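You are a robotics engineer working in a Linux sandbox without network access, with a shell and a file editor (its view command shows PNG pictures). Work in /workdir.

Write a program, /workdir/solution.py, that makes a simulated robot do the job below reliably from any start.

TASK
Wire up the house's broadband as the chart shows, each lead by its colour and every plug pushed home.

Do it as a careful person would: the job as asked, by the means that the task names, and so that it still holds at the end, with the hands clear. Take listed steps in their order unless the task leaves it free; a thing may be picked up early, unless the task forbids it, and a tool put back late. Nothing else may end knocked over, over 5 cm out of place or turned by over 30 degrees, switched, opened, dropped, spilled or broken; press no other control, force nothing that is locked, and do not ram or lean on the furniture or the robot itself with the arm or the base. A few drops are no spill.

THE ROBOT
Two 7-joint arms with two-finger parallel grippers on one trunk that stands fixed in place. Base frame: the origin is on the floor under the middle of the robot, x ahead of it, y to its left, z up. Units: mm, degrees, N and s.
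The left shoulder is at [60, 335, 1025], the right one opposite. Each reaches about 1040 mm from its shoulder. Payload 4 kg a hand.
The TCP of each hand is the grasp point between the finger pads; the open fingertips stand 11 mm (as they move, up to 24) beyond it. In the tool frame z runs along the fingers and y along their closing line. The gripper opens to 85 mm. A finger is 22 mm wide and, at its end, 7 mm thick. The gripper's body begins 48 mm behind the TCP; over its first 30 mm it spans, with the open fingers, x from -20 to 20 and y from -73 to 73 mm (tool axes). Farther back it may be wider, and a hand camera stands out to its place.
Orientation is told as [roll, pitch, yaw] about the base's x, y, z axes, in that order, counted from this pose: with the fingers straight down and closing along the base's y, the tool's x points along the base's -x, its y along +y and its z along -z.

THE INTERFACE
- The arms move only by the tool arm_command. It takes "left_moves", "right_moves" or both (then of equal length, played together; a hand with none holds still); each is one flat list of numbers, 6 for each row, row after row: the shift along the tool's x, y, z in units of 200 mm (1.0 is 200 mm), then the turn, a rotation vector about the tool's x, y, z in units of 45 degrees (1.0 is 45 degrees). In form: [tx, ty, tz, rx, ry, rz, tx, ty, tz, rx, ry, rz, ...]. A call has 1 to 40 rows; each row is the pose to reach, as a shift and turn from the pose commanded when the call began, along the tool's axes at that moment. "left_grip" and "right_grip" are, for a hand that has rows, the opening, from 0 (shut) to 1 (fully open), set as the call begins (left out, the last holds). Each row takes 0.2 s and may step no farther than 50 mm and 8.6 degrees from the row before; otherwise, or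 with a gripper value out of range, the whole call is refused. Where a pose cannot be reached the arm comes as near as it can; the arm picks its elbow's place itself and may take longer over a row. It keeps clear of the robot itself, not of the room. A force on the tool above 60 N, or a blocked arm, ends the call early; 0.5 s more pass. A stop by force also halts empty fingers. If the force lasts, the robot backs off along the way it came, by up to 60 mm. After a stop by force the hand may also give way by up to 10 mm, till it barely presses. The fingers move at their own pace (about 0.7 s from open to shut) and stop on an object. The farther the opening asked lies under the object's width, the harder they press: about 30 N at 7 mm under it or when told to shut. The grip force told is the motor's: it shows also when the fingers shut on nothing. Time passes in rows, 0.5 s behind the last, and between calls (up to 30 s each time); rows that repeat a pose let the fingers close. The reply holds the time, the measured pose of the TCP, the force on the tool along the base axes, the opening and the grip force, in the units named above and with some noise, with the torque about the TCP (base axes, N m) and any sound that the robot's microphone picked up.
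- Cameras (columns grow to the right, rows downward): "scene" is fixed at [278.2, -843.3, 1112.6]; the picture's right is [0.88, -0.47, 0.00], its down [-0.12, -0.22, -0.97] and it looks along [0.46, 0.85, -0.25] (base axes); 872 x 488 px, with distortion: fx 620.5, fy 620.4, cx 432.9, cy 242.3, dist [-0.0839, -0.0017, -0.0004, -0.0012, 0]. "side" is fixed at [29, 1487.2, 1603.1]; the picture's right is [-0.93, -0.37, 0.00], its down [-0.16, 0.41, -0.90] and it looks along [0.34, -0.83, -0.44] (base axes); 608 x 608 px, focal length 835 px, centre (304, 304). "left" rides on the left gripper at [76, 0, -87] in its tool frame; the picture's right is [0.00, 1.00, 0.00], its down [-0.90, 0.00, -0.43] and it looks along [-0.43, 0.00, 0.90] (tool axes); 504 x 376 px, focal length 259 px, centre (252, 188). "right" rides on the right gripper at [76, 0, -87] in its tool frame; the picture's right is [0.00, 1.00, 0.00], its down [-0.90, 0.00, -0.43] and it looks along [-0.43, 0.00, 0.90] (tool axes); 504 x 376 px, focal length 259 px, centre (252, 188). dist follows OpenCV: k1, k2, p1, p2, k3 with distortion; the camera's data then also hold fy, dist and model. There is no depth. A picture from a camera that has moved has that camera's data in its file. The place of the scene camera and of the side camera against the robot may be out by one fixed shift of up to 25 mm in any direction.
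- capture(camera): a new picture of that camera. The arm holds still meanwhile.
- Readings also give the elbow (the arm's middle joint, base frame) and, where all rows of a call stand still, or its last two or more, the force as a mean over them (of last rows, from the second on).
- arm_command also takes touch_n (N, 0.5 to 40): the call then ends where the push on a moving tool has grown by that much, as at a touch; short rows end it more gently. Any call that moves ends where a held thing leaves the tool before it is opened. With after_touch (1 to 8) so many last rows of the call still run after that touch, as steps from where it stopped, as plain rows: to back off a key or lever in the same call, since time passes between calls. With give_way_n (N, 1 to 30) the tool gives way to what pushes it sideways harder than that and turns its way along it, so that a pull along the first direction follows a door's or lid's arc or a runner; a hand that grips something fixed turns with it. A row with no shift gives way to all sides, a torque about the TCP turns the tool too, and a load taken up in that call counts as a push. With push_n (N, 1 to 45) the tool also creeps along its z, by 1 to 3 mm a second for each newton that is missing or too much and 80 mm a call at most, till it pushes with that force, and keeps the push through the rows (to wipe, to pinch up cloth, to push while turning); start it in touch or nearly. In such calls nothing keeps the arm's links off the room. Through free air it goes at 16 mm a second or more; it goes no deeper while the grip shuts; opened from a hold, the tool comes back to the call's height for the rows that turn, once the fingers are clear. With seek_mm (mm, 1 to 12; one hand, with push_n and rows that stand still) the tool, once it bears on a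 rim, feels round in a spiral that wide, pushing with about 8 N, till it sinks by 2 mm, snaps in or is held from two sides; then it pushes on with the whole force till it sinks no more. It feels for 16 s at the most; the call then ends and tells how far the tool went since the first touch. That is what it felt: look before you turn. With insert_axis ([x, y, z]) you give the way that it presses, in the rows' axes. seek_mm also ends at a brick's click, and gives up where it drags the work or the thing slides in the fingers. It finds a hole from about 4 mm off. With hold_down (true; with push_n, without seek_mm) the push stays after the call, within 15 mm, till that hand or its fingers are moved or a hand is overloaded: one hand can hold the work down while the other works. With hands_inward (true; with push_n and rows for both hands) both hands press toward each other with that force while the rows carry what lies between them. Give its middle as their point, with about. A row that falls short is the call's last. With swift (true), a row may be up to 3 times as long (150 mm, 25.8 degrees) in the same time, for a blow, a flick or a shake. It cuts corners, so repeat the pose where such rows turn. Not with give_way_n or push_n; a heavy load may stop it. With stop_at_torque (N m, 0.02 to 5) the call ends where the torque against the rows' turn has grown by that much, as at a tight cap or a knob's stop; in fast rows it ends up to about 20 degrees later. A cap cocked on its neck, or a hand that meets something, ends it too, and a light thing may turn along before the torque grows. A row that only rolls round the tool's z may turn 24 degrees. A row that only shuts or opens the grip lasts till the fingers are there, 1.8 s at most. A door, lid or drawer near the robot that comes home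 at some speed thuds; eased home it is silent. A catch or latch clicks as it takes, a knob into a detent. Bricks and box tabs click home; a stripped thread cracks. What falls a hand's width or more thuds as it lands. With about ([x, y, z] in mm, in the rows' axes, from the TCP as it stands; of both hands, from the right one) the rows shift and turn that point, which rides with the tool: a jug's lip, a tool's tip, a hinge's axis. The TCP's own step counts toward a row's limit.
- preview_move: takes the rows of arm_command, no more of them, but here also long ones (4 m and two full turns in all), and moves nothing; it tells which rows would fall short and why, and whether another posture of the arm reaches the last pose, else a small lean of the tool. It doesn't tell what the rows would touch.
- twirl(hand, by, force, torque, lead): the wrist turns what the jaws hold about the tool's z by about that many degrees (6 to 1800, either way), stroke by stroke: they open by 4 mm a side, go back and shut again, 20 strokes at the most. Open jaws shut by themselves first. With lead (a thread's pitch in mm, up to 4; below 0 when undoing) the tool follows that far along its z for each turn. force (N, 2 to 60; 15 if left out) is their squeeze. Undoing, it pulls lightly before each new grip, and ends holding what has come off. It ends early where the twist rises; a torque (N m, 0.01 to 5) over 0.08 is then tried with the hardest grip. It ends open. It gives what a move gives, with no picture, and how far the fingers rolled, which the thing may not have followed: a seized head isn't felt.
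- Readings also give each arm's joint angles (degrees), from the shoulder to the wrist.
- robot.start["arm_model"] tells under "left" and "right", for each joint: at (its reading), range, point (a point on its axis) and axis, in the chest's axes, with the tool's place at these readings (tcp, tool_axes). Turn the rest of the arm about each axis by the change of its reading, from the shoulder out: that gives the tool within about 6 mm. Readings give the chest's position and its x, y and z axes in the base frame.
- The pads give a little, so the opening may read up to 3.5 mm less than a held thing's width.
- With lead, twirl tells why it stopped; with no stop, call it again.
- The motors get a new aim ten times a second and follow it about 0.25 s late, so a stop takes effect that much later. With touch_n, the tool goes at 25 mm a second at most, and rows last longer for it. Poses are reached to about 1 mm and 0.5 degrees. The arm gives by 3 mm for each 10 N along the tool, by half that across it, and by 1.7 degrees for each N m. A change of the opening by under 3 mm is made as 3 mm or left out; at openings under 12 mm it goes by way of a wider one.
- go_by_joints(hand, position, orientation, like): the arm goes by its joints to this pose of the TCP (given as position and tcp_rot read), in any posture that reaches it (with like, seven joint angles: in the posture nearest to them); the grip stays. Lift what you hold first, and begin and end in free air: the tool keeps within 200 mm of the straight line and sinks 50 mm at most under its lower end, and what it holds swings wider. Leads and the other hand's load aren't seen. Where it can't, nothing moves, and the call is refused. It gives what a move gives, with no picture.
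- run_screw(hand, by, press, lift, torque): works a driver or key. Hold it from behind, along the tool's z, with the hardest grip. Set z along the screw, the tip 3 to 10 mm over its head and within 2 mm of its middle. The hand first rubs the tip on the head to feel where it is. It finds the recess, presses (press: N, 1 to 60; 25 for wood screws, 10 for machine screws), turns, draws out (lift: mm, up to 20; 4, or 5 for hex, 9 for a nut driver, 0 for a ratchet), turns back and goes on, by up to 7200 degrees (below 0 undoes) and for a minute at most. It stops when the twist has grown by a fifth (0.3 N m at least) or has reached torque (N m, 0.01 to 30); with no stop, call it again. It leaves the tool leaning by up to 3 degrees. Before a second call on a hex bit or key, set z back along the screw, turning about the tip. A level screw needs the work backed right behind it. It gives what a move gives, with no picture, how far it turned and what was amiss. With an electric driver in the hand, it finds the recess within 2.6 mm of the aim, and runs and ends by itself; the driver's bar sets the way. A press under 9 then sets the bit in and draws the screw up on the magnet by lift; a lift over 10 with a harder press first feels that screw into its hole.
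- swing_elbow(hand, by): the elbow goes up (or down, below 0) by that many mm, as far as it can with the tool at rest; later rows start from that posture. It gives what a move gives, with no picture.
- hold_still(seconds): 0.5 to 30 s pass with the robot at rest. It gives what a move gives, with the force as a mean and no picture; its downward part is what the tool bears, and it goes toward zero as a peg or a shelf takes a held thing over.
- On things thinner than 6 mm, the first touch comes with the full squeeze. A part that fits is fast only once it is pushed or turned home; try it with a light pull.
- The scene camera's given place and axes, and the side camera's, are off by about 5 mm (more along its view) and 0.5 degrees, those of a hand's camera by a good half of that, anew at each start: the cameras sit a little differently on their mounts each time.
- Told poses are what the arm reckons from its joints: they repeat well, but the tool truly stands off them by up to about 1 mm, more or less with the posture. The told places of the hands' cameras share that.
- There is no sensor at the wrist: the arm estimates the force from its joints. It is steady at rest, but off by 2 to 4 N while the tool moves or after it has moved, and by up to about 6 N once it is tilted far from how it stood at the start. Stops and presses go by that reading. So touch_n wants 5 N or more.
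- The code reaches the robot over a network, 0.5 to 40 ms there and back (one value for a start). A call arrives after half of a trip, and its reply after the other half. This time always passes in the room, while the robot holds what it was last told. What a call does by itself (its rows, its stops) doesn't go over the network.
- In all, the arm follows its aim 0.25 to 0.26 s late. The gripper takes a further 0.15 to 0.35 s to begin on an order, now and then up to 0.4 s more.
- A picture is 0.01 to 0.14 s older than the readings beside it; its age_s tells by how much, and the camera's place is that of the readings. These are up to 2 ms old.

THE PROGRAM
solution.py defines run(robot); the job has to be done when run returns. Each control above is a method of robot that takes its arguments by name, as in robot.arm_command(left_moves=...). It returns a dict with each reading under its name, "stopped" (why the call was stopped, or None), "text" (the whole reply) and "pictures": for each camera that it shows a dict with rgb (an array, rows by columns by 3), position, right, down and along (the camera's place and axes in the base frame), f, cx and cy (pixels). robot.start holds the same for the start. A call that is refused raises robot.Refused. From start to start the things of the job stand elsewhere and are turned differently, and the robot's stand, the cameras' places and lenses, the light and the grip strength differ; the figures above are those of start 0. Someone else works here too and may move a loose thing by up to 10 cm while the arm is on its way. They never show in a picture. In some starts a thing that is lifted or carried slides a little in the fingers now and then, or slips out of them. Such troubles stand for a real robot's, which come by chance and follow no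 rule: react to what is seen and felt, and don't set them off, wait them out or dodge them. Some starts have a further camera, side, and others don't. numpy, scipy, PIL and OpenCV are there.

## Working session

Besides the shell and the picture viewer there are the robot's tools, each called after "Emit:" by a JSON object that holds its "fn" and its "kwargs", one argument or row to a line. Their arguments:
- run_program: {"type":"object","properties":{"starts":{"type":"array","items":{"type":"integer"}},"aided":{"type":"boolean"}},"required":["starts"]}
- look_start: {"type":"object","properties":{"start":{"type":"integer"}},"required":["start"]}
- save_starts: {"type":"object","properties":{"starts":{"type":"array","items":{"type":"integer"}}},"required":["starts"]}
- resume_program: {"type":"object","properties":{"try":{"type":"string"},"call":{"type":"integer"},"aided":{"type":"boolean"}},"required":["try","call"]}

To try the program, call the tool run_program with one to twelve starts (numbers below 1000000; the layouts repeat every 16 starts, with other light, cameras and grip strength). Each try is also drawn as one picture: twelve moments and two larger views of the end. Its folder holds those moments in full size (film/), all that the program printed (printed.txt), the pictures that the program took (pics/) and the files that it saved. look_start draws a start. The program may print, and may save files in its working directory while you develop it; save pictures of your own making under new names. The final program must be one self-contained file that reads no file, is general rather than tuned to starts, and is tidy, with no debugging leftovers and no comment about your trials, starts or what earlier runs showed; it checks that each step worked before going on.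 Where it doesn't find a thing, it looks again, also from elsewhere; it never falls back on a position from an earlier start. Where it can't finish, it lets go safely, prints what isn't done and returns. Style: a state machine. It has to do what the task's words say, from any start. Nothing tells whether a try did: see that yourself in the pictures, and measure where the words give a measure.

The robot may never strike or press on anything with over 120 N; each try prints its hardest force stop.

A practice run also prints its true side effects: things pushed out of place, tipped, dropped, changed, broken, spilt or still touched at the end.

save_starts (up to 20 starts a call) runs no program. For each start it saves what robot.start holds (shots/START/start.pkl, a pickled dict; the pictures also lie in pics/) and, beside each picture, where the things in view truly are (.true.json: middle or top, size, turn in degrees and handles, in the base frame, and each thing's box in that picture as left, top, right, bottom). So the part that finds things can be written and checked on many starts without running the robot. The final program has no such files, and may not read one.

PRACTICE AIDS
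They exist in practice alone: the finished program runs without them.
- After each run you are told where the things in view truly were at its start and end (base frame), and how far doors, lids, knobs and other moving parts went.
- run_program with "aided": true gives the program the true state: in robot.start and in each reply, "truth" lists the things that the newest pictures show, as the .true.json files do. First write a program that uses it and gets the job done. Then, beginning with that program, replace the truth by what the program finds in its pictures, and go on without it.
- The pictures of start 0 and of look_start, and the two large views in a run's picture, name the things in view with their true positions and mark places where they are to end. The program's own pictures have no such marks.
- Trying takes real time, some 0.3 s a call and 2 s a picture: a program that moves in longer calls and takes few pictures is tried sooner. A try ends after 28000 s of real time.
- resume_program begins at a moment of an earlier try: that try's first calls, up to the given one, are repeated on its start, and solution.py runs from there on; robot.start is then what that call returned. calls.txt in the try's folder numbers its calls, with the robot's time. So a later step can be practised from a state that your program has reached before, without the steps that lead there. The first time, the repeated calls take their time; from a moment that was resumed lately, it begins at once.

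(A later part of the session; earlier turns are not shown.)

```bash
cd /workdir && cat src/p6_job.py
```

```text
# A lead that takes more tries than a round has waits till the others have had theirs.
ROUNDS = 3
TRIES_PER_ROUND = 9
MOST_STEPS = 700
MOST_FAULTS = 8
CARRY_HEIGHT = 76.0
CARRY_DEPTH = -48.0
CORNER_OFFSET = 345.0
LEAST_PLUG_WIDTH = 11.5
# A plug that is further than this from home and won't go on under a light push has met the rim or is jammed.
ENTERED = 5.5
LIGHT_PUSH = 19.0
MOST_PUSH = 48.0
# Where to aim, one try after another, as (left, up). The nose dips under the push, so the first aim is high.
PROBES = ((0, 1), (0, 3), (0, -1), (2, 1), (-2, 1), (0, 5), (0, -3))
# Ways to lay down a plug that didn't lie flat: (1 on its own side of its mate or -1 on the other, lean).
TURNOVERS = ((1, 0), (-1, 0), (1, 55), (1, -55))
# The left hand's views; the right hand's are their mirror images.
# To find the board, as (x, y, z, pitch) of the hand:
BOARD_VIEWS = ((560, 60, 950, -25), (520, 0, 980, -25), (580, 130, 940, -35), (480, 60, 1000, -15))
# To calibrate on the sockets, as (offset looked at, distance, yaw, pitch, lean):
SOCKET_VIEWS = ((40, 170, 0, -45, 0), (30, 190, 35, -20, 0), (120, 190, -35, -20, 0),
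                (150, 200, 0, -12, 20), (140, 190, 0, -25, -20))
# To read the chart, as (depth, offset, height, pitch) of the hand:
CHART_VIEWS = ((-90, 20, 215, -58), (-130, 90, 240, -55), (-60, -30, 200, -62))
# To look for a plug that the usual views don't show, as (depth and offset looked at, yaw, pitch):
FURTHER_VIEWS = ((160, 400, 0, -28), (0, 520, 25, -20), (-90, 330, -50, -10),
                 (-70, 120, -40, -12), (-90, 250, 50, -10), (-120, 0, 0, -5))


class State(Enum):
    """Each state is the Job method of the same name, which returns the next state."""
    READY = auto()
    CALIBRATE = auto()
    READ_CHART = auto()
    SURVEY = auto()
    PLAN = auto()
    INSPECT = auto()
    FIND_CABLE = auto()
    GRASP = auto()
    SWEEP = auto()
    CARRY = auto()
    INSERT = auto()
    WITHDRAW = auto()
    HOIST = auto()
    SET_DOWN = auto()
    LOWER = auto()
    RELEASE = auto()
    RECOVER = auto()
    SECURE = auto()
    FINISH = auto()
    DONE = auto()


class Job:
    def __init__(self, robot):
        self.robot = robot
        self.wiring = None          # colour -> its two sockets
        self.seated = set()         # sockets whose plug is home
        self.firm = {}              # socket -> how far the hand lagged while it pushed the plug right home
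        self.to_secure = []         # sockets whose plug is still to get its last push
        self.hands = [Hand(robot, "right", self.seated), Hand(robot, "left", self.seated)]
        self.hand = self.hands[0]
        self.tries = Counter()      # by colour
        self.turnovers = Counter()  # by socket
        self.faults = 0             # setbacks that count as no lead's try
        self.misses = []            # (place, hold) of the grasps that failed since a lead was last moved
        self.untouched = {}         # colour -> its plugs as first seen, for the leads not yet worked on
        self.lead = None            # the colour being worked on
        self.sights, self.plugs = [], []
        self.plug = self.mate = self.socket = self.grasp_plan = self.held = None
        self.only_move = False      # the plug is to be laid down, not plugged in
        self.retaken = False        # the plug was laid down for a better grip; the next one is judged less strictly

    def run(self):
        state = State.READY
        for _ in range(MOST_STEPS):
            try:
                state = getattr(self, state.name.lower())()
            except (Setback, self.robot.Refused) as setback:
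                print(f"{state.name.lower()} ({self.lead or 'board'}): {setback}")
                state = self.after_setback(state)
            if state is State.DONE:
                return
        self.finish()

    def after_setback(self, state):
        if state is State.FINISH:
            return State.DONE
        if state in (State.READY, State.CALIBRATE, State.READ_CHART, State.SURVEY, State.RECOVER, State.SECURE):
            self.faults += 1
        if self.faults > MOST_FAULTS:
            return State.FINISH
        if self.wiring is None:
            return state
        if state is State.INSPECT:
            self.misses += [(self.plug.centre, hold) for hold in HOLDS]
        if state is State.GRASP:
            self.misses.append((self.grasp_plan.plug.centre, self.grasp_plan.hold))
        if state is State.INSERT:
            return State.WITHDRAW
        if self.still_held() and state is not State.LOWER:
            return State.SET_DOWN if state is State.CARRY else State.LOWER
        return State.RECOVER

    def open_sockets(self, colour):
        return [socket for socket in self.wiring[colour] if socket not in self.seated]

    def span(self, colour):
        return np.ptp(SOCKET_OFFSETS[self.wiring[colour]])

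    def hand_for(self, colour):
        return self.hands[int(SOCKET_OFFSETS[self.wiring[colour]].mean() > 0)]

    def rise(self, hand):
        """The pose straight above the hand from which it clears the boxes."""
        table = hand.board.table if hand.board else TABLE_GUESS
        return hand.pose.shifted(max(table + SAFE_HEIGHT - hand.pose.position[2], 0.0) * UP)

    def use(self, hand):
        """Work with this hand, the other waiting at its home."""
        for other in self.hands:
            if other is not hand and not other.at_home:
                other.move(self.rise(other), other.home, within=30)
        self.hand = hand
        return hand

    def ready(self):
        for hand in self.hands:
            hand.take_posture()
        return State.CALIBRATE

    def calibrate(self):
        """Each hand finds the board, then sees its sockets from all sides to learn how its camera sits."""
        for hand in self.hands:
            side = self.use(hand).side
            for x, y, z, pitch in BOARD_VIEWS:
                hand.move(Pose(np.array([x, y * side, z], float), 0, pitch), opening=FULL_OPENING, within=30)
                view = hand.view()
                hand.board, hand.sightings = find_board(view), []
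                if hand.board and hand.learn_board(view, 5) >= 3:
                    break
            else:
                raise Setback(f"the {hand.name} camera doesn't find the sockets")
            for offset, distance, yaw, pitch, lean in SOCKET_VIEWS:
                targets = [hand.board.place(0, (offset + out) * side, SOCKET_HEIGHT) for out in (0, 40, 80, 120)]
                poses = (looking(target, distance, yaw * side, pitch, lean * side) for target in targets)
                for pose in itertools.islice(filter(hand.reaches, poses), 1):
                    hand.move(pose, within=30)
                    hand.learn_board(hand.view(), 7)
            if len(hand.sightings) < 15:
                raise Setback(f"the {hand.name} camera saw too few sockets")
        return State.READ_CHART

    def read_chart(self):
        for hand, (depth, offset, height, pitch) in itertools.product(self.hands[::-1], CHART_VIEWS):
            pose = Pose(hand.board.place(depth, offset * hand.side, height), hand.board.yaw, pitch)
            self.use(hand).move(pose, within=30)
            self.wiring = read_chart(hand.sight())
            if self.wiring:
                for colour, sockets in self.wiring.items():
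                    print(f"{colour}: " + " to ".join(SOCKET_NAMES[socket] for socket in sockets))
                return State.SURVEY
        raise Setback("the chart can't be made out")

    def viewpoints(self, hand):
        """Poses that overlook the hand's half of the table: two usual ones, then further ones."""
        board, side = hand.board, hand.side
        middle = Pose(board.place(-170, 140 * side, 260), board.yaw, -8)
        further = [looking(board.place(depth, offset * side, 0), 300, yaw * side, pitch)
                   for depth, offset, yaw, pitch in FURTHER_VIEWS]
        return [middle, hand.home] + [pose for pose in further if hand.reaches(pose)]

    def overlook(self, hand, leads):
        """Take sights from one viewpoint after another till the loose plugs of these leads have shown clearly."""
        sights, found = [], {colour: [] for colour in leads}
        for pose in self.viewpoints(self.use(hand)):
            hand.move(self.rise(hand), pose, opening=FULL_OPENING, within=30)
            if hand.at_home and not hand.in_posture:
                hand.take_posture()
            sights.append(hand.sight())
            for colour in leads:
                found[colour] = distinct(found[colour] + plugs_on_table(sights[-1], colour))
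            clear = {colour: sum(plug.clear for plug in found[colour]) for colour in leads}
            if len(sights) >= 2 and all(clear[colour] >= len(self.open_sockets(colour)) for colour in leads):
                break
        return sights, found

    def next_leads(self):
        """The lead in hand, or else the waiting leads of one hand. Of half-wired leads the inner one goes first."""
        rounds = {colour: self.tries[colour] // TRIES_PER_ROUND for colour in self.wiring if self.open_sockets(colour)}
        waiting = [colour for colour in rounds if rounds[colour] == min(rounds.values()) < ROUNDS]
        half_wired = [colour for colour in waiting if len(self.open_sockets(colour)) == 1]
        if self.lead in waiting:
            return [min(half_wired, key=self.span) if self.lead in half_wired else self.lead]
        return ([colour for colour in waiting if self.hand_for(colour) is self.hand]
                or [colour for colour in waiting if self.hand_for(colour) is not self.hand])

    def survey(self):
        """Find the loose plugs of the next leads, and choose the lead to work on."""
        leads = self.next_leads()
        if not leads:
            return State.SECURE
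        own = self.hand_for(leads[0])
        self.sights, found = self.overlook(own, leads)
        if not any(found.values()):
            sights, found = self.overlook(next(hand for hand in self.hands if hand is not own), leads)
            if any(found.values()):
                self.sights = sights
        self.lead = self.first_lead(found)
        self.plugs = credible(found.pop(self.lead), len(self.open_sockets(self.lead)))
        self.untouched.pop(self.lead, None)
        dragged = next(filter(self.dragged, self.untouched), None)
        if dragged:
            self.lead = dragged
            return State.SURVEY
        self.untouched.update({colour: plugs for colour, plugs in found.items() if not self.tries[colour]})
        return State.PLAN

    def dragged(self, colour):
        """Whether this lead has come along with another. It is then anchored, before it is pulled off the table."""
        before = [plug.centre for plug in self.untouched[colour]]
        now = (plug.centre for sight in self.sights for plug in plugs_on_table(sight, colour) if plug.clear)
        return len(before) > 1 and any(np.linalg.norm(before - place, axis=1).min() > 80 for place in now)

    def first_lead(self, found):
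        """The lead to wire next: the one with the freest way to the front; of two that touch, the inner one."""
        board = self.hand.board

        def way_to_go(colour):
            if not found[colour]:
                return np.inf
            depth, offset, _ = board.local(np.mean([plug.points([-115, 0, 0]) for plug in found[colour][:2]], axis=0))
            return depth + 1.5 * max(abs(offset), CORNER_OFFSET * (depth > 0))

        if any(touching(sight, *pair) for sight in self.sights for pair in itertools.combinations(found, 2)):
            return min(found, key=self.span)
        return min(found, key=way_to_go)

    def untried(self, plug, holds=HOLDS):
        """The holds that haven't yet failed on the plug where it lies."""
        failed = [hold for place, hold in self.misses if np.linalg.norm(place - plug.centre) < 15]
        return [hold for hold in holds if hold not in failed]

    def plan(self):
        """Choose a plug and its socket: the inner plug first, to the far socket, so the lead doesn't cross itself."""
        board, side = self.hand.board, self.hand_for(self.lead).side
        self.tries[self.lead] += 1
        sockets = sorted(self.open_sockets(self.lead), key=lambda socket: side * SOCKET_OFFSETS[socket])
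        plugs = sorted(self.plugs[:len(sockets)], key=lambda plug: side * board.local(plug.centre)[1])
        seated = [board.socket(socket) for socket in self.wiring[self.lead] if socket in self.seated]
        self.socket = sockets[0]
        hands = sorted(self.hands, key=lambda hand: hand.side != side)
        for plug, hand in itertools.product(plugs + self.plugs[len(sockets):], hands):
            self.grasp_plan = plan_grasp(hand, plug, self.untried(plug))
            if self.grasp_plan:
                # The outer plug is moved to free the inner one; where that hasn't helped, it takes the near socket.
                outer = plug is not plugs[0] and not seated
                self.plug, self.only_move = plug, outer and self.tries[self.lead] < 6
                self.socket = sockets[-1] if outer and not self.only_move else sockets[0]
                self.mate = next(iter(seated + [other.centre for other in plugs if other is not plug]), None)
                self.use(hand)
                return State.INSPECT
        self.mate = next(iter(seated + [plug.centre for plug in plugs]), None)
        return State.FIND_CABLE

    def inspect(self):
        """Look at the plug from aside and from just above it, and settle on a grasp."""
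        hand, table, first = self.hand, self.hand.board.table, self.grasp_plan
        aside = [looking(self.plug.centre, 200, first.pose.yaw + swing, min(first.pose.pitch, -12) + dip)
                 for dip in (0, -8) for swing in hand.side * np.array([25, -25, 45, -45, 0])]
        free = (pose for pose in aside if hand.fits(pose, WIDE.opening, 12) and hand.sees(pose, self.plug.centre))
        start = next(free, first.hover.shifted(70 * UP))
        hand.move(start.shifted(max(table + SAFE_HEIGHT - start.position[2], 0) * UP), start, opening=WIDE.opening)
        sights = [hand.sight()]
        near = find_plugs(sights[0], self.lead, self.plug.centre[:2] - 25, self.plug.centre[:2] + 25)
        if not near:
            raise Setback("the plug is no longer where it was seen")
        plug = min(near, key=lambda other: np.linalg.norm(other.centre - self.plug.centre))
        self.approach(plan_grasp(hand, replace(plug, roll=0.0), [WIDE, NARROW]) or first)
        sights.append(hand.sight())
        plug = fit_plug(sights, plug, lying(table, 4))
        if plug.quality < 0.65:
            raise Setback("the two views of the plug don't agree")
        if plug.lies_flat(table):
            plug = fit_plug(sights[1:], plug, lying_flat(table), rounds=((3.5, 0.4),))
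        holds = self.untried(plug)
        self.grasp_plan = plan_grasp(hand, plug, holds, sights) or plan_grasp(hand, plug, holds)
        if self.grasp_plan is None:
            raise Setback("there is no room to take the plug")
        return State.GRASP

    def find_cable(self):
        """With no plug to be had, find a stretch of its cable to pull it out by."""
        hand = self.use(self.hand_for(self.lead))
        near, reach = (self.plugs[0].centre, 150) if self.plugs else (hand.board.place(-170, 250 * hand.side, 0), 400)

        def best_grasp(sights):
            stretches = [stretch for sight in sights for stretch in find_stretches(sight, self.lead, near, reach)]
            stretches.sort(key=lambda stretch: np.linalg.norm(stretch[0] - near))
            ends = (Plug(self.lead, middle - BY_CABLE.along * heading(yaw) + 4 * UP, yaw) for middle, yaw in stretches)
            plans = (plan_grasp(hand, end, self.untried(end, [BY_CABLE])) for end in ends)
            return next((plan for plan in plans if plan and not hand.under_lead(plan.pose, BY_CABLE.opening)), None)

        self.grasp_plan = best_grasp(self.sights)
        if self.grasp_plan is None:
            self.tries[self.lead] += 4
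            self.misses = []
            raise Setback("neither a plug nor its cable can be had")
        self.approach(self.grasp_plan)
        self.grasp_plan = best_grasp([hand.sight()]) or self.grasp_plan
        return State.GRASP

    def approach(self, grasp):
        """Hover over a grasp; from afar or with much turning, by way of the height that clears the boxes."""
        hand, here = self.hand, self.hand.pose
        steps = (here.toward(grasp.hover, share) for share in (0.2, 0.4, 0.6, 0.8))
        close = np.linalg.norm(here.position - grasp.hover.position) < 150
        direct = close and all(hand.fits(pose, WIDE.opening) for pose in steps)
        by_way_of = [] if direct else [self.rise(hand), grasp.pose.shifted(SAFE_HEIGHT * UP)]
        hand.move(*by_way_of, grasp.hover, opening=grasp.hold.opening)

    def straddle(self, grasp):
        """Bring the open fingers down on either side of what they are to take."""
        self.approach(grasp)
        self.hand.move(grasp.pose, stride=5, touch_n=6, within=6)
        if self.hand.pose.position[2] > grasp.pose.position[2] + 2.5:
            raise Setback("the fingers have met something on their way down")
        self.hand.settle(grasp.pose, 1.0)

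    def take(self, grasp):
        """Shut the fingers, and see by their opening that they hold what they should."""
        hand = self.hand
        hand.grip(0)
        least, most = (1.2, 10.5) if grasp.hold.by_lead else (LEAST_PLUG_WIDTH, grasp.plug.widest_grip())
        if not least < hand.opening < most:
            raise Setback(f"the fingers shut to {hand.opening:.1f} mm, which isn't the plug's width")
        pose = hand.pose
        self.held = Held(grasp, pose.local(grasp.plug.centre) * [1, 0, 1],
                         pose.pitch - grasp.plug.pitch * (-1 if grasp.backward else 1), hand.opening)

    def grasp(self):
        hand, grasp = self.hand, self.grasp_plan
        self.straddle(grasp)
        if grasp.hold.by_lead and hand.under_lead(grasp.pose, grasp.hold.opening):
            return State.SWEEP
        self.take(grasp)
        if self.only_move or not (self.held.insertable and hand.reaches(self.seat())):
            return State.HOIST if self.mate is None and not grasp.hold.by_lead else State.SET_DOWN
        if self.held.doubtful and not self.retaken:
            self.retaken = True
            return State.SET_DOWN
        return State.CARRY

    def sweep(self):
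        """A cable under a seated plug's lead can't be lifted, so the open fingers push it out sideways."""
        hand, board = self.hand, self.hand.board
        offset = board.local(self.grasp_plan.plug.centre)[1]
        away = min(offset - SOCKET_OFFSETS[list(self.seated)], key=abs)
        hand.press(np.copysign(60, away) * board.left - 10 * board.inward, rows=12, touch_n=10)
        return State.RELEASE

    def seat(self):
        """The hand's pose at which the held plug is home."""
        board = self.hand.board
        return self.held.pose(board.socket(self.socket) - BODY_HALF[0] * board.inward, board.yaw)

    def still_held(self):
        return self.held is not None and self.hand.opening > 0.6 * self.held.width

    def check_grip(self):
        if not self.still_held():
            raise Setback("the plug has left the fingers")

    def bring(self, goal):
        """Take the held plug round the end of the boxes and over the other leads, and lower it to the goal.

        Beside the boxes it stays low, as a loop that is pushed back from above flips over.
        """
        hand, board, held = self.hand, self.hand.board, self.held
        here = hand.pose
        depth, offset, height = board.local(here.points(held.centre))
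        goal_offset = board.local(goal.points(held.centre))[1]

        def at(*place):
            return placing(held.centre, board.place(*place), goal.yaw, goal.pitch)

        def clear(start, end):
            return all(hand.fits(start.toward(end, share), round(held.width)) for share in np.linspace(0, 1, 9))

        path = [here.shifted(max(CARRY_HEIGHT - height, 0) * UP)]
        if depth > 0 or abs(offset) > CORNER_OFFSET - 30:
            corner = np.sign(offset) * max(abs(offset), CORNER_OFFSET * (depth > 0))
            for lift in (16, 45, BOX_HEIGHT + 20):
                path = [here.shifted(lift * UP), at(CARRY_DEPTH, corner, height + lift)]
                if clear(*path):
                    break
            if abs(goal_offset) < abs(corner) - 60:
                path.append(at(CARRY_DEPTH, corner - 60 * np.sign(corner), max(height + lift, CARRY_HEIGHT)))
        if abs(goal_offset) < CORNER_OFFSET - 30 or abs(offset) < CORNER_OFFSET - 30:
            path.append(goal.shifted(max(CARRY_HEIGHT - board.local(goal.points(held.centre))[2], 0) * UP))
        # A lead that is held by its cable may be caught or come taut, so that move ends at a light pull.
        hand.move(*path, goal, stride=22, swing=6, **({"touch_n": 9} if held.grasp.hold.by_lead else {}))
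        self.check_grip()

    def carry(self):
        """Bring the plug before its socket and see that it still sits in the fingers as it was taken."""
        hand, board, held = self.hand, self.hand.board, self.held
        if len(self.open_sockets(self.lead)) > 1:
            self.mate = None        # a loose mate is drawn along
        before = board.place(CARRY_DEPTH - 4, SOCKET_OFFSETS[self.socket], 36)
        shows = [placing(held.centre, before, board.yaw, pitch) for pitch in (-10, -18, held.pitch)]
        self.bring(next(filter(hand.reaches, shows), shows[-1]))
        expected = held.plug(hand.pose)
        seen = measure_held(hand.sight(), expected)
        shift = hand.pose.local(seen.centre) - held.centre
        log("HELD", self.lead, shift, round(seen.pitch - expected.pitch, 1), round(seen.quality, 2))
        most_pitch = 9 if self.lead == ROUND_COLOUR else 5.5
        slid = max(np.hypot(shift[0], shift[2]) / 2.3, abs(seen.pitch - expected.pitch) / most_pitch)
        self.retaken = seen.quality < 0.6 or slid > (2 if self.retaken else 1)
        if self.retaken:
            raise Setback("the plug has slid in the fingers")
        return State.INSERT

    def insert(self):
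        """Feel the nose into the socket, push in small steps till the plug snaps, and then on to the bottom."""
        hand, board, seat = self.hand, self.hand.board, self.seat()

        def short():
            return (seat.position - hand.pose.position) @ board.inward

        for left, up in PROBES:
            before = seat.shifted(left * board.left + up * UP - (nose_length(self.lead) + 5) * board.inward)
            hand.move(before, stride=8)
            hand.settle(before)
            self.check_grip()
            rest = hand.reading("force")
            hand.press(13 * board.inward, rows=5)
            for _ in range(16):
                push = (rest - hand.reading("force")) @ board.inward
                log("INS", self.lead, left, up, "short", round(short(), 1), round(push))
                if hand.heard_snap:
                    self.firm[self.socket] = min(hand.strain @ board.inward + 6, 15)
                    hand.push(board.inward, self.firm[self.socket])
                    self.seated.add(self.socket)
                    self.to_secure = sorted(self.seated, reverse=hand.side > 0)
                    log("HOME", self.lead, "short", round(short(), 1), hand.strain)
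                    return State.RELEASE
                self.check_grip()
                if push > (LIGHT_PUSH if short() > ENTERED else MOST_PUSH) or short() < -5:
                    break
                hand.press(3 * board.inward)
            if short() <= ENTERED:
                raise Setback("the plug doesn't snap home")
        raise Setback("the plug doesn't enter its socket")

    def grasp_at(self, socket, sag=0.0):
        """The grasp for a plug in this socket: one that is home, or one that sags so far out and down."""
        hand, board = self.hand, self.hand.board
        plug = Plug(self.lead, board.socket(socket) - (BODY_HALF[0] + sag) * board.inward - sag * UP, board.yaw)
        return next(grasp for grasp in grasps(plug, [NARROW], board.table) if hand.reaches(grasp.pose))

    def withdraw(self):
        """Draw the plug back from its socket. One that has left the fingers may hang in it, and is felt for there."""
        hand, board = self.hand, self.hand.board
        for _ in range(2):
            hand.ease()
            if not self.still_held():
                self.held, grasp = None, self.grasp_at(self.socket, sag=4.0)
                hand.grip(grasp.hold.opening)
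                self.straddle(grasp)
                self.take(grasp)
            depth = board.local(hand.pose.points(self.held.centre))[0]
            hand.move(hand.pose.shifted((CARRY_DEPTH - depth) * board.inward), stride=5, within=10)
            if self.still_held():
                return State.SET_DOWN
        raise Setback("the plug doesn't come out of its socket")

    def hoist(self):
        """A lead whose other end doesn't show may hang over the table's edge: lift it all onto the table."""
        hand, board, held = self.hand, self.hand.board, self.held
        offset = (CORNER_OFFSET + 75) * hand.side
        top = placing(held.centre, board.place(120, offset, 500), board.yaw, -55)
        hand.move(self.rise(hand), top, stride=20, touch_n=12)
        self.mate = top.position
        low = held.pose(board.place(CARRY_DEPTH, offset - 130 * hand.side, SAFE_HEIGHT), board.yaw)
        hand.move(top.shifted(-150 * UP), low, stride=15)
        self.check_grip()
        return State.SET_DOWN

    def set_down(self):
        """Lay the plug before the boxes, pointing at them and well apart from its mate, to be taken afresh.

        The lead keeps its bend, so parting its ends lays the loop flat and turns a plug off its side.
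        """
        hand, board, held = self.hand, self.hand.board, self.held
        way, lean = 1, 0
        if held.askew:
            first = int(len(self.open_sockets(self.lead)) == 1)
            way, lean = TURNOVERS[(first + self.turnovers[self.socket]) % len(TURNOVERS)]
            self.turnovers[self.socket] += 1
        wish = SOCKET_OFFSETS[self.socket]
        if self.mate is not None:
            own, mates = board.local([held.grasp.plug.centre, self.mate])[:, 1]
            wish = mates + way * np.sign(own - mates) * (190 if held.askew else 130)
        spot = free_spot(hand, self.sights, self.lead, wish, self.mate)
        yaw = np.copysign(YAW_LIMIT - 5, hand.pose.yaw) if held.grasp.backward else board.yaw
        self.bring(held.pose(spot + 30 * UP, yaw))
        leaning = held.pose(spot + 30 * UP, yaw, lean)
        if lean and hand.reaches(leaning):
            hand.move(leaning, stride=20)
        return State.LOWER

    def lower(self):
        """Lower what the hand holds, where it is, till it touches."""
        hand = self.hand
        drop = hand.board.local(hand.pose.points(self.held.centre))[2] - BODY_HALF[2]
        hand.press(-drop * UP, rows=int(np.clip(drop / 4, 1, 40)), touch_n=6)
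        return State.RELEASE

    def release(self):
        hand = self.hand
        hand.ease()
        hand.grip(26)
        self.held, self.misses = None, []
        hand.move(hand.pose.shifted(-25 * hand.pose.rotation[:, 2]), stride=12, within=10)
        hand.lift_off(self.rise(hand))
        return State.SURVEY

    def recover(self):
        """Get clear after a setback."""
        hand, self.held = self.hand, None
        hand.ease()
        hand.grip(max(hand.opening + 8, 26) if hand.opening < 60 else None)
        hand.lift_off(self.rise(hand))
        return State.SURVEY

    def secure(self):
        """Give the next plug a last firm push, as a pull on its lead may have eased it out.

        One that is no longer there is looked for and plugged in again.
        """
        if not self.to_secure:
            return State.FINISH
        socket = self.to_secure.pop()
        self.to_secure.insert(0, socket)        # after a setback it comes again, behind the others
        self.lead = next(colour for colour, sockets in self.wiring.items() if socket in sockets)
        hand = self.use(self.hand_for(self.lead))
        grasp = self.grasp_at(socket)
        self.straddle(grasp)
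        hand.grip(0)
        self.to_secure.remove(socket)
        if hand.opening < LEAST_PLUG_WIDTH:
            self.seated.remove(socket)
            raise Setback(f"the plug is no longer in {SOCKET_NAMES[socket]}")
        log("SECURE", self.lead, socket, hand.opening, hand.pose.position)
        hand.push(hand.board.inward, self.firm[socket])
        hand.ease()
        log("SECURED", self.lead, socket, hand.pose.position)
        hand.grip(NARROW.opening)
        hand.move(grasp.hover, stride=12)
        return State.SECURE

    def finish(self):
        for colour, sockets in (self.wiring or {}).items():
            for socket in self.open_sockets(colour):
                print(f"not done: the {colour} plug isn't home in {SOCKET_NAMES[socket]}")
        if not self.wiring:
            print("not done: nothing is wired, as the board or the chart couldn't be made out")
        elif len(self.seated) == len(SOCKET_NAMES):
            print("all plugs are home")
        for hand in self.hands:
            if hand.opening < 20:
                hand.ease()
                hand.grip(26)
            hand.move(self.rise(hand), hand.home, within=60)
        return State.DONE


def run(robot):
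    Job(robot).run()
```

```bash
cd /workdir && cat src/p1_base.py src/p4_hand.py src/p5_grasp.py
```

```text
"""Wire up the broadband board as its chart shows.

Each hand calibrates its camera on the row of sockets, then serves the leads on its side: find a
plug, grip it, measure how it sits in the fingers, carry it to its socket and push till it snaps.
Units are mm, degrees and N, in the robot's base frame unless a name says otherwise.
"""
import itertools
from collections import Counter
from dataclasses import dataclass, replace
from enum import Enum, auto
from functools import lru_cache

import cv2
import numpy as np
from scipy.optimize import least_squares
from scipy.spatial.transform import Rotation

# The board. Offsets run from the middle of the socket row toward the robot's left.
SOCKET_NAMES = ("LINE", "POWER 12 V", "ROUTER 12 V", "WAN", "LAN 1", "LAN 2", "DOWNSTAIRS", "UPSTAIRS")
SOCKET_OFFSETS = np.array([225.0, 144.5, 72.0, 22.0, -28.0, -78.0, -153.0, -225.0])
ROUND_SOCKETS = (1, 2)
SQUARE_SOCKETS = (0, 3, 4, 5, 6, 7)
SOCKET_HEIGHT = 48.0
BOX_HEIGHT = 82.0
BOX_DEPTH = 105.0
BOX_HALF_LENGTH = 262.0
BOARD_HALF_LENGTH = 280.0
BOARD_HEIGHT = 12.0
TABLE_GUESS = 740.0

UP = np.array([0.0, 0.0, 1.0])
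FINGERS_DOWN = np.diag([-1.0, 1.0, -1.0])


def turn(roll, pitch, yaw):
    return Rotation.from_euler("xyz", [roll, pitch, yaw], degrees=True).as_matrix()


def heading(yaw):
    return np.array([np.cos(np.radians(yaw)), np.sin(np.radians(yaw)), 0.0])


def sine(angle):
    """The size of the sine, without its sign."""
    return abs(np.sin(np.radians(angle)))


def wrap(angle, period=360.0):
    return (angle + period / 2) % period - period / 2


def step(value, low, high):
    return np.clip((value - low) / (high - low), 0.0, 1.0)


class View:
    """A hand camera's picture, with the camera's place corrected by its mounting error."""

    def __init__(self, picture, mount=np.zeros(6)):
        self.picture = picture
        told = np.stack([picture["right"], picture["down"], picture["along"]], axis=1)
        self.position = np.asarray(picture["position"]) + told @ mount[:3]
        self.axes = told @ Rotation.from_rotvec(mount[3:], degrees=True).as_matrix()
        self.focal = picture["f"]
        self.centre = np.array([picture["cx"], picture["cy"]]) - 0.5
        self.rgb = picture["rgb"]

    def project(self, points):
        local = (np.asarray(points) - self.position) @ self.axes
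        return self.centre + self.focal * local[..., :2] / np.maximum(local[..., 2:], 1.0)

    def at_height(self, pixels, z):
        flat = (np.asarray(pixels, float) - self.centre) / self.focal
        rays = flat @ self.axes[:, :2].T + self.axes[:, 2]
        return self.position + rays * (z - self.position[2]) / np.minimum(rays[..., 2:], -1e-3)

    def sample(self, image, points, border=0.0):
        """The image's values where a 2-d grid of points shows."""
        pixels = self.project(points).astype(np.float32)
        return cv2.remap(image, pixels[..., 0], pixels[..., 1], cv2.INTER_LINEAR,
                         borderMode=cv2.BORDER_CONSTANT, borderValue=border)

    def grey(self):
        return self.rgb.astype(np.float32).mean(axis=2)


def grid(origin, rows, row_axis, columns, column_axis):
    return (np.asarray(origin, float) + np.multiply.outer(rows, row_axis)[:, None]
            + np.multiply.outer(columns, column_axis)[None])


FULL_OPENING = 85.0
CAMERA_IN_TOOL = np.array([76.0, 0.0, -87.0])
# Elbow out and wrist flipped: the hand can then yaw both ways without meeting a joint's end.
WORKING_POSTURE = [-68, 46, -97, 110, -116, -63, -47]
YAW_LIMIT = 105.0


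class Setback(Exception):
    """A step didn't work; the message says what was seen or felt."""


@dataclass
class Pose:
    """A TCP pose: fingers down, then pitched (below 0: tips ahead), leant sideways and yawed."""
    position: np.ndarray
    yaw: float
    pitch: float
    lean: float = 0.0

    @property
    def angles(self):
        return np.array([self.yaw, self.lean, self.pitch])

    @property
    def rotation(self):
        return Rotation.from_euler("ZXY", self.angles, degrees=True).as_matrix() @ FINGERS_DOWN

    def points(self, local):
        return self.position + np.asarray(local) @ self.rotation.T

    def local(self, points):
        return (np.asarray(points) - self.position) @ self.rotation

    def shifted(self, shift):
        return replace(self, position=self.position + shift)

    def toward(self, other, share):
        yaw, lean, pitch = self.angles + share * (other.angles - self.angles)
        return Pose(self.position + share * (other.position - self.position), yaw, pitch, lean)


def placing(local, target, yaw, pitch, lean=0.0):
    """The pose that brings a point of the tool frame to the target."""
    pose = Pose(np.zeros(3), yaw, pitch, lean)
    return pose.shifted(target - pose.points(local))


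def looking(target, distance, yaw, pitch, lean=0.0):
    """The pose whose camera has the target at that distance, well clear of the fingers."""
    return placing(CAMERA_IN_TOOL + distance * np.array([-0.3, 0.0, 0.954]), target, yaw, pitch, lean)


@lru_cache
def hand_points(opening):
    """Points all over the gripper and its camera, in the tool frame."""
    parts = gripper_parts(opening) + [CAMERA_IN_TOOL + cuboid([-25, -22, -40], [28, 22, 8])]
    return np.vstack([(part[:, None] * share + part[None] * (1 - share)).reshape(-1, 3)
                      for part in parts for share in (0.125, 0.25, 0.5)])


class Hand:
    """One arm with its gripper and camera, and the board as this arm reckons its place."""

    def __init__(self, robot, name, seated):
        self.robot, self.name, self.seated = robot, name, seated
        self.side = 1 if name == "left" else -1
        self.reply = robot.start
        self.mount = np.zeros(6)
        self.board = None
        self.sightings = []
        self.strain = np.zeros(3)
        model = robot.start["arm_model"][name]
        shoulder, elbow, wrist = np.array(model["point"])[[1, 3, 5]]
        self.shoulder = shoulder + robot.start["chest position"]
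        self.arm_length = np.linalg.norm(elbow - shoulder) + np.linalg.norm(wrist - elbow)
        self.hand_length = np.linalg.norm(model["tcp"] - wrist)

    def reading(self, what):
        return np.array(self.reply[f"{self.name}_{what}"], float)

    @property
    def opening(self):
        return float(self.reading("grip_width"))

    @property
    def pose(self):
        yaw, lean, pitch = Rotation.from_matrix(turn(*self.reading("tcp_rot"))).as_euler("ZXY", degrees=True)
        return Pose(self.reading("position"), yaw, pitch, lean)

    @property
    def home(self):
        """Where the hand waits, out of the other's way and overlooking its side of the table."""
        return Pose(np.array([520.0, 400.0 * self.side, 1020.0]), 0.0, -15.0)

    @property
    def at_home(self):
        return np.linalg.norm(self.pose.position - self.home.position) < 30

    @property
    def in_posture(self):
        """Whether the arm, with the hand at or near its home, has its working posture."""
        return np.abs(self.reading("joint angles") - WORKING_POSTURE).max() < 50

    @property
    def heard_snap(self):
        return any(line.startswith("heard") and ("snap" in line or "click" in line)
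                   for line in self.reply["text"].splitlines())

    def reaches(self, pose):
        wrist = pose.points([0, 0, -self.hand_length])
        return abs(pose.yaw) <= YAW_LIMIT and np.linalg.norm(wrist - self.shoulder) < self.arm_length - 14

    def fits(self, pose, opening, margin=3.0):
        """Whether the hand reaches the pose and stays off the boxes, their board and the seated plugs there."""
        if not self.reaches(pose):
            return False
        points = pose.points(hand_points(opening))
        depth, offset, height = self.board.local(points).T
        level = (depth > BOOT_END - BODY_HALF[0] - 8) & (depth < 0) & (height < SOCKET_HEIGHT + BODY_HALF[2] + 1)
        by_body = depth[level] > -2 * BODY_HALF[0] - 3
        half_width = np.where(by_body, BODY_HALF[1], 4.5) + margin / 2
        return not (any(np.any(abs(offset[level] - SOCKET_OFFSETS[socket]) < half_width) for socket in self.seated)
                    or self.board.blocks(points, margin))

    def under_lead(self, pose, opening):
        """Whether the lead of a seated plug hangs over or between the fingers."""
        half = opening / 2 + 8
        tips = grid([0, 0, 15], np.array([-11.0, 0, 11]), [1, 0, 0], np.arange(-half, half + 1, 4), [0, 1, 0])
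        depth, offset, _ = self.board.local(pose.points(tips)).T
        return any(np.any((abs(offset - SOCKET_OFFSETS[socket]) < 5) & (depth < 0)) for socket in self.seated)

    def sees(self, pose, target):
        """Whether the boxes leave the camera a free view of the target."""
        return not self.board.blocks(np.linspace(pose.points(CAMERA_IN_TOOL), target, 40)[:-5], 8)

    def command(self, rows, opening=None, **options):
        """Play rows of (shift, rotation vector) in the tool's axes."""
        options[f"{self.name}_moves"] = (np.asarray(rows) / [200, 200, 200, 45, 45, 45]).ravel().tolist()
        if opening is not None:
            options[f"{self.name}_grip"] = float(opening / FULL_OPENING)
        self.reply = self.robot.arm_command(**options)

    def move(self, *poses, stride=40.0, swing=7.5, within=9.0, **options):
        """Go through the poses, stride mm and swing degrees a row at the most."""
        self.ease()
        path = [self.pose]
        for pose in poses:
            start = path[-1]
            count = int(np.ceil(max(np.linalg.norm(pose.position - start.position) / stride,
                                    np.linalg.norm(pose.angles - start.angles) / swing, 1)))
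            path += [start.toward(pose, row / count) for row in range(1, count + 1)]
        path = path[1:]
        while path:
            here = self.pose
            count = min(40, sum(1 for _ in itertools.takewhile(lambda pose: abs(pose.yaw - here.yaw) < 140, path)))
            rows, path = path[:count], path[count:]
            self.command([np.r_[here.local(pose.position),
                                Rotation.from_matrix(here.rotation.T @ pose.rotation).as_rotvec(degrees=True)]
                          for pose in rows], **options)
            miss = np.linalg.norm(self.pose.position - rows[-1].position)
            if miss > within or np.abs(self.pose.angles - rows[-1].angles).max() > max(4.0, within / 2):
                raise Setback(f"the {self.name} hand stopped {miss:.0f} mm off its aim")

    def settle(self, pose, within=0.6):
        """Take out what a longer move has left over."""
        for _ in range(2):
            here = self.pose
            if np.linalg.norm(here.position - pose.position) > within or np.abs(here.angles - pose.angles).max() > 0.8:
                self.move(pose, stride=10)

    def press(self, shift, rows=1, **options):
        """Shift the commanded pose against a load, keeping count of how far the hand lags behind it."""
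        before = self.pose
        local = np.asarray(shift) @ before.rotation
        self.command([np.r_[local * row / rows, 0, 0, 0] for row in range(1, rows + 1)], **options)
        lag = self.strain + shift - (self.pose.position - before.position)
        self.strain = np.zeros(3) if self.reply["stopped"] else lag

    def push(self, way, lag):
        """Push along the way till the hand lags that far behind its commanded pose: about 2 N for each mm."""
        for _ in range(4):
            missing = lag - self.strain @ way
            if missing > 1.5:
                self.press(missing * way, rows=int(missing / 3) + 1)

    def ease(self):
        """Take nearly all load off, by bringing the commanded pose back toward where the hand is."""
        if np.linalg.norm(self.strain) > 1.5:
            self.press(-0.88 * self.strain, rows=2)
        self.strain = np.zeros(3)

    def grip(self, opening):
        self.command(np.zeros((2, 6)), opening)

    def lift_off(self, goal):
        """Rise to the goal. Where a lead holds the fingers back, give way along its pull and try again."""
        for _ in range(4):
            rest = self.reading("force")
            self.move(goal, touch_n=10, within=np.inf)
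            if not self.reply["stopped"]:
                return
            pull = self.reading("force") - rest
            give = 35 * pull / max(np.linalg.norm(pull), 1.0)
            self.press(give, rows=7, touch_n=10)
            goal = goal.shifted(give * [1, 1, 0])

    def take_posture(self):
        for x, y, z in ((520, 400, 1020), (560, 420, 1100), (480, 460, 1080), (600, 360, 1160), (440, 400, 1140)) * 2:
            position = np.array([x, y * self.side, z], float)
            try:
                self.reply = self.robot.go_by_joints(hand=self.name, position=position.tolist(),
                                                     orientation=[0, -15, 0], like=WORKING_POSTURE)
            except self.robot.Refused:
                self.move(replace(self.pose, position=position), within=200)
                continue
            if self.in_posture:
                return
        raise Setback(f"the {self.name} arm found no way into its working posture")

    def view(self):
        return View(self.robot.capture(camera=self.name)["pictures"][self.name], self.mount)

    def sight(self):
        pose = self.pose
        return Sight(self.view(), self.board, [pose.points(part) for part in gripper_parts(self.opening)])

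    def learn_board(self, view, reach):
        """Refine the board's pose and the camera's mount by this view; tells how many sockets showed."""
        seen = sight_sockets(view, self.board, reach)
        if seen:
            self.sightings += seen
            self.board, self.mount = adjust(self.sightings, self.board, self.mount)
        return len(seen)


HOVER_HEIGHT = 45.0
SAFE_HEIGHT = 135.0
INSERTION_PITCHES = (-40.0, -7.0)
SWERVES = (0, -12, 12, -24, 24)
LEANS = (0, -6, 6, -12, 12, -17, 17, -24, 24)
PITCHES = (-18, -23, -28, -33, -39, -14, -10, -4, 3, 11, 19)


@dataclass(frozen=True)
class Hold:
    """Where the fingers take a plug: how far along it, how wide they come down, how far over the table."""
    along: float
    opening: float
    clearance: float
    swerve: float       # how far the hand's yaw may be off the plug's; the shutting fingers turn it true
    pitch: float        # the best one
    cost: float

    @property
    def by_lead(self):
        return self.along < -BODY_HALF[0]


WIDE = Hold(-1.0, 36.0, 1.0, 24, -18, 0.0)
NARROW = Hold(-1.0, 25.0, 1.0, 12, -18, 0.3)
OVER_CABLES = Hold(-1.0, 25.0, 5.4, 12, -10, 3.0)
# These holds only serve to pull the plug out into the open.
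BY_FRONT = Hold(6.0, 21.0, 1.0, 0, -18, 6.0)
BY_BOOT = Hold(-35.0, 19.0, 1.0, 12, -8, 7.0)
BY_CABLE = Hold(-56.0, 22.0, 0.8, 24, -8, 8.0)
HOLDS = (WIDE, NARROW, OVER_CABLES, BY_FRONT, BY_BOOT, BY_CABLE)


@dataclass
class Grasp:
    """A way to take a plug."""
    plug: Plug
    hold: Hold
    pose: Pose
    backward: bool      # the hand faces the plug's lead
    bite: float         # how far the fingertips come below the plug's middle

    @property
    def hover(self):
        return self.pose.shifted(HOVER_HEIGHT * UP)


@dataclass
class Held:
    """A plug in the fingers: its centre in the tool frame, and the hand's pitch at which it is level."""
    grasp: Grasp
    centre: np.ndarray
    pitch: float
    width: float

    @property
    def askew(self):
        """Whether a square plug is gripped by other faces than its sides."""
        return self.grasp.plug.colour != ROUND_COLOUR and not self.grasp.hold.by_lead and not 14.8 < self.width < 17.2

    @property
    def insertable(self):
        """Whether the plug is held by its sides, in a way that lets the hand bring it to a socket."""
        return (INSERTION_PITCHES[0] <= self.pitch <= INSERTION_PITCHES[1]
                and self.grasp.hold in (WIDE, NARROW, OVER_CABLES) and not (self.askew or self.grasp.backward))

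    @property
    def doubtful(self):
        """Whether a round plug is only nipped by the fingertips, or a square one sits a little canted."""
        return self.grasp.bite < 2.5 if self.grasp.plug.colour == ROUND_COLOUR else self.width > 16.3

    def pose(self, target, yaw, lean=0.0):
        return placing(self.centre, target, yaw, self.pitch, lean)

    def plug(self, pose):
        return Plug(self.grasp.plug.colour, pose.points(self.centre), pose.yaw, pose.pitch - self.pitch)


def grasps(plug, holds, table):
    """All ways to take the plug by these holds, the best first."""
    roll = wrap(plug.roll, 180)
    rolled = plug.colour != ROUND_COLOUR and 12 < abs(roll) < 62
    ways = []
    for hold, way, swerve, lean, pitch in itertools.product(holds, (1, -1), SWERVES, LEANS, PITCHES):
        if abs(swerve) <= hold.swerve:
            level = pitch - way * plug.pitch
            best_lean = way * roll if rolled and not hold.by_lead else 0
            cost = (hold.cost + 9 * (way < 0) + abs(swerve) / 14 + abs(level - hold.pitch) / 12
                    + abs(lean - best_lean) * (hold.opening + 12) / 240
                    + 3 * (not hold.by_lead and not INSERTION_PITCHES[0] + 1 < level < INSERTION_PITCHES[1] - 1))
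            ways.append((cost, hold, way, swerve, lean, pitch))
    for _, hold, way, swerve, lean, pitch in sorted(ways, key=lambda entry: entry[0]):
        middle = plug.points([hold.along, 0, 0])
        floor = table + hold.clearance + (hold.opening / 2 + 6) * sine(lean)
        lowest = max(floor, middle[2] - (9.0 if hold.by_lead else 5.5))
        # On what is round, the fingertips must come below the middle, or they ride over it.
        bite = middle[2] - lowest
        if bite > (3.0 if hold.by_lead else 1.0 if plug.colour == ROUND_COLOUR else -0.5):
            tip = np.r_[middle[:2], max(lowest + 11 * sine(pitch - way * plug.pitch), floor + 11 * sine(pitch))]
            pose = placing([0, 0, tip_reach(0)], tip, wrap(plug.yaw + swerve + 90 - 90 * way), pitch, lean)
            yield Grasp(plug, hold, pose, way < 0, bite)


def crowding(sight, plug):
    """A test of whether, in this sight, another cable or plug lies in the way of a grasp's fingers."""
    table = sight.board.table
    plug_itself = fill_hulls(sight.view, [plug.points(part) for part in plug_parts(plug.colour)], 3)
    elsewhere = ~(sight.fingers | sight.boxes | plug_itself)
    cables = (np.max(list(sight.colours.values()), axis=0) * elsewhere).astype(np.float32)
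    size = int(8 * sight.view.focal / np.linalg.norm(plug.centre - sight.view.position))
    plugs = cv2.morphologyEx(cables, cv2.MORPH_OPEN, np.ones((size, size), np.uint8))

    def crowded(grasp):
        hold, yaw = grasp.hold, grasp.pose.yaw
        things, height = (plugs, BODY_HALF[2]) if hold is OVER_CABLES else (cables, CABLE_RADIUS)
        across = np.arange(7.0 if hold.by_lead else 11.0, hold.opening / 2 + 9)
        middle = np.r_[plug.points([hold.along, 0, 0])[:2], table + height]
        zone = grid(middle, np.arange(-12.0, 12.1), heading(yaw), np.r_[-across, across], heading(yaw + 90))
        return (sight.view.sample(things, zone) > 0.7).sum() > 12
    return crowded


def plan_grasp(hand, plug, holds=HOLDS, sights=()):
    """The best grasp by these holds that the hand has room for, and that the sights show to be clear; or None.

    A hold by the lead that would catch a seated plug's lead too comes last.
    """
    tests = [crowding(sight, plug) for sight in sights]
    last_resort = None
    for grasp in grasps(plug, holds, hand.board.table):
        way_down = (grasp.pose.shifted(lift * UP) for lift in (0, 20, HOVER_HEIGHT, SAFE_HEIGHT))
        if all(hand.fits(pose, grasp.hold.opening) for pose in way_down) and not any(test(grasp) for test in tests):
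            if not (grasp.hold.by_lead and hand.under_lead(grasp.pose, grasp.hold.opening)):
                return grasp
            last_resort = last_resort or grasp
    return last_resort


def measure_held(sight, expected):
    """The held plug as the hand's camera shows it. The fingers fix its yaw and roll; it may slide and pitch."""
    pivot = [-3.0, 0.0, 2.0]
    ray = expected.points(pivot) - sight.view.position

    def prior(plug):
        return [(plug.points(pivot) - expected.points(pivot)) @ ray / np.linalg.norm(ray) / 0.02,
                (plug.yaw - expected.yaw) / 0.05, plug.roll / 0.05, (plug.pitch - expected.pitch) / 15]
    return fit_plug([sight], expected, prior, rounds=((7.0, 1.5), (4.0, 0.6), (3.5, 0.4)))


def free_spot(hand, sights, colour, wish, mate):
    """A bare place before the boxes to lay a plug down, as near the wished offset as may be."""
    board, pitch = hand.board, 4.0
    depths, offsets = np.arange(-200, 40, pitch), np.arange(-600, 600, pitch)
    places = grid(board.place(0, 0, 3), depths, board.inward, offsets, board.left)
    taken = np.zeros(places.shape[:2], bool)
    comes_along = np.linalg.norm((places - mate)[..., :2], axis=-1) > 110 if mate is not None else True
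    for sight in sights:
        own = sight.view.sample(cv2.dilate(sight.colours[colour], np.ones((7, 7))), places) > 0.25
        shown = sight.view.sample(cv2.dilate(sight.clutter.astype(np.float32), np.ones((2, 2))), places) > 0.5
        taken |= shown & ~(own & comes_along) & ((depths > -165) & (depths < -8))[:, None]
    room = cv2.distanceTransform((~taken).astype(np.uint8), cv2.DIST_L2, 5) * pitch
    costs = []
    for depth, offset in itertools.product((-48, -70, -92), np.arange(-500, 501, 10)):
        rows = np.searchsorted(depths, depth + np.array([-30, -15, 0, 15]))
        clearance = room[rows, np.searchsorted(offsets, offset)].min()
        costs.append((abs(offset - wish) + abs(depth + 48) + 12 * max(38 - clearance, 0), depth, offset))
    for _, depth, offset in sorted(costs):
        spot = board.place(depth, offset, BODY_HALF[2])
        if all(hand.fits(placing([0, 0, 21], spot, board.yaw, pitch), WIDE.opening) for pitch in (-10, -28)):
            return spot
    raise Setback("there is no place to lay the plug down")
```

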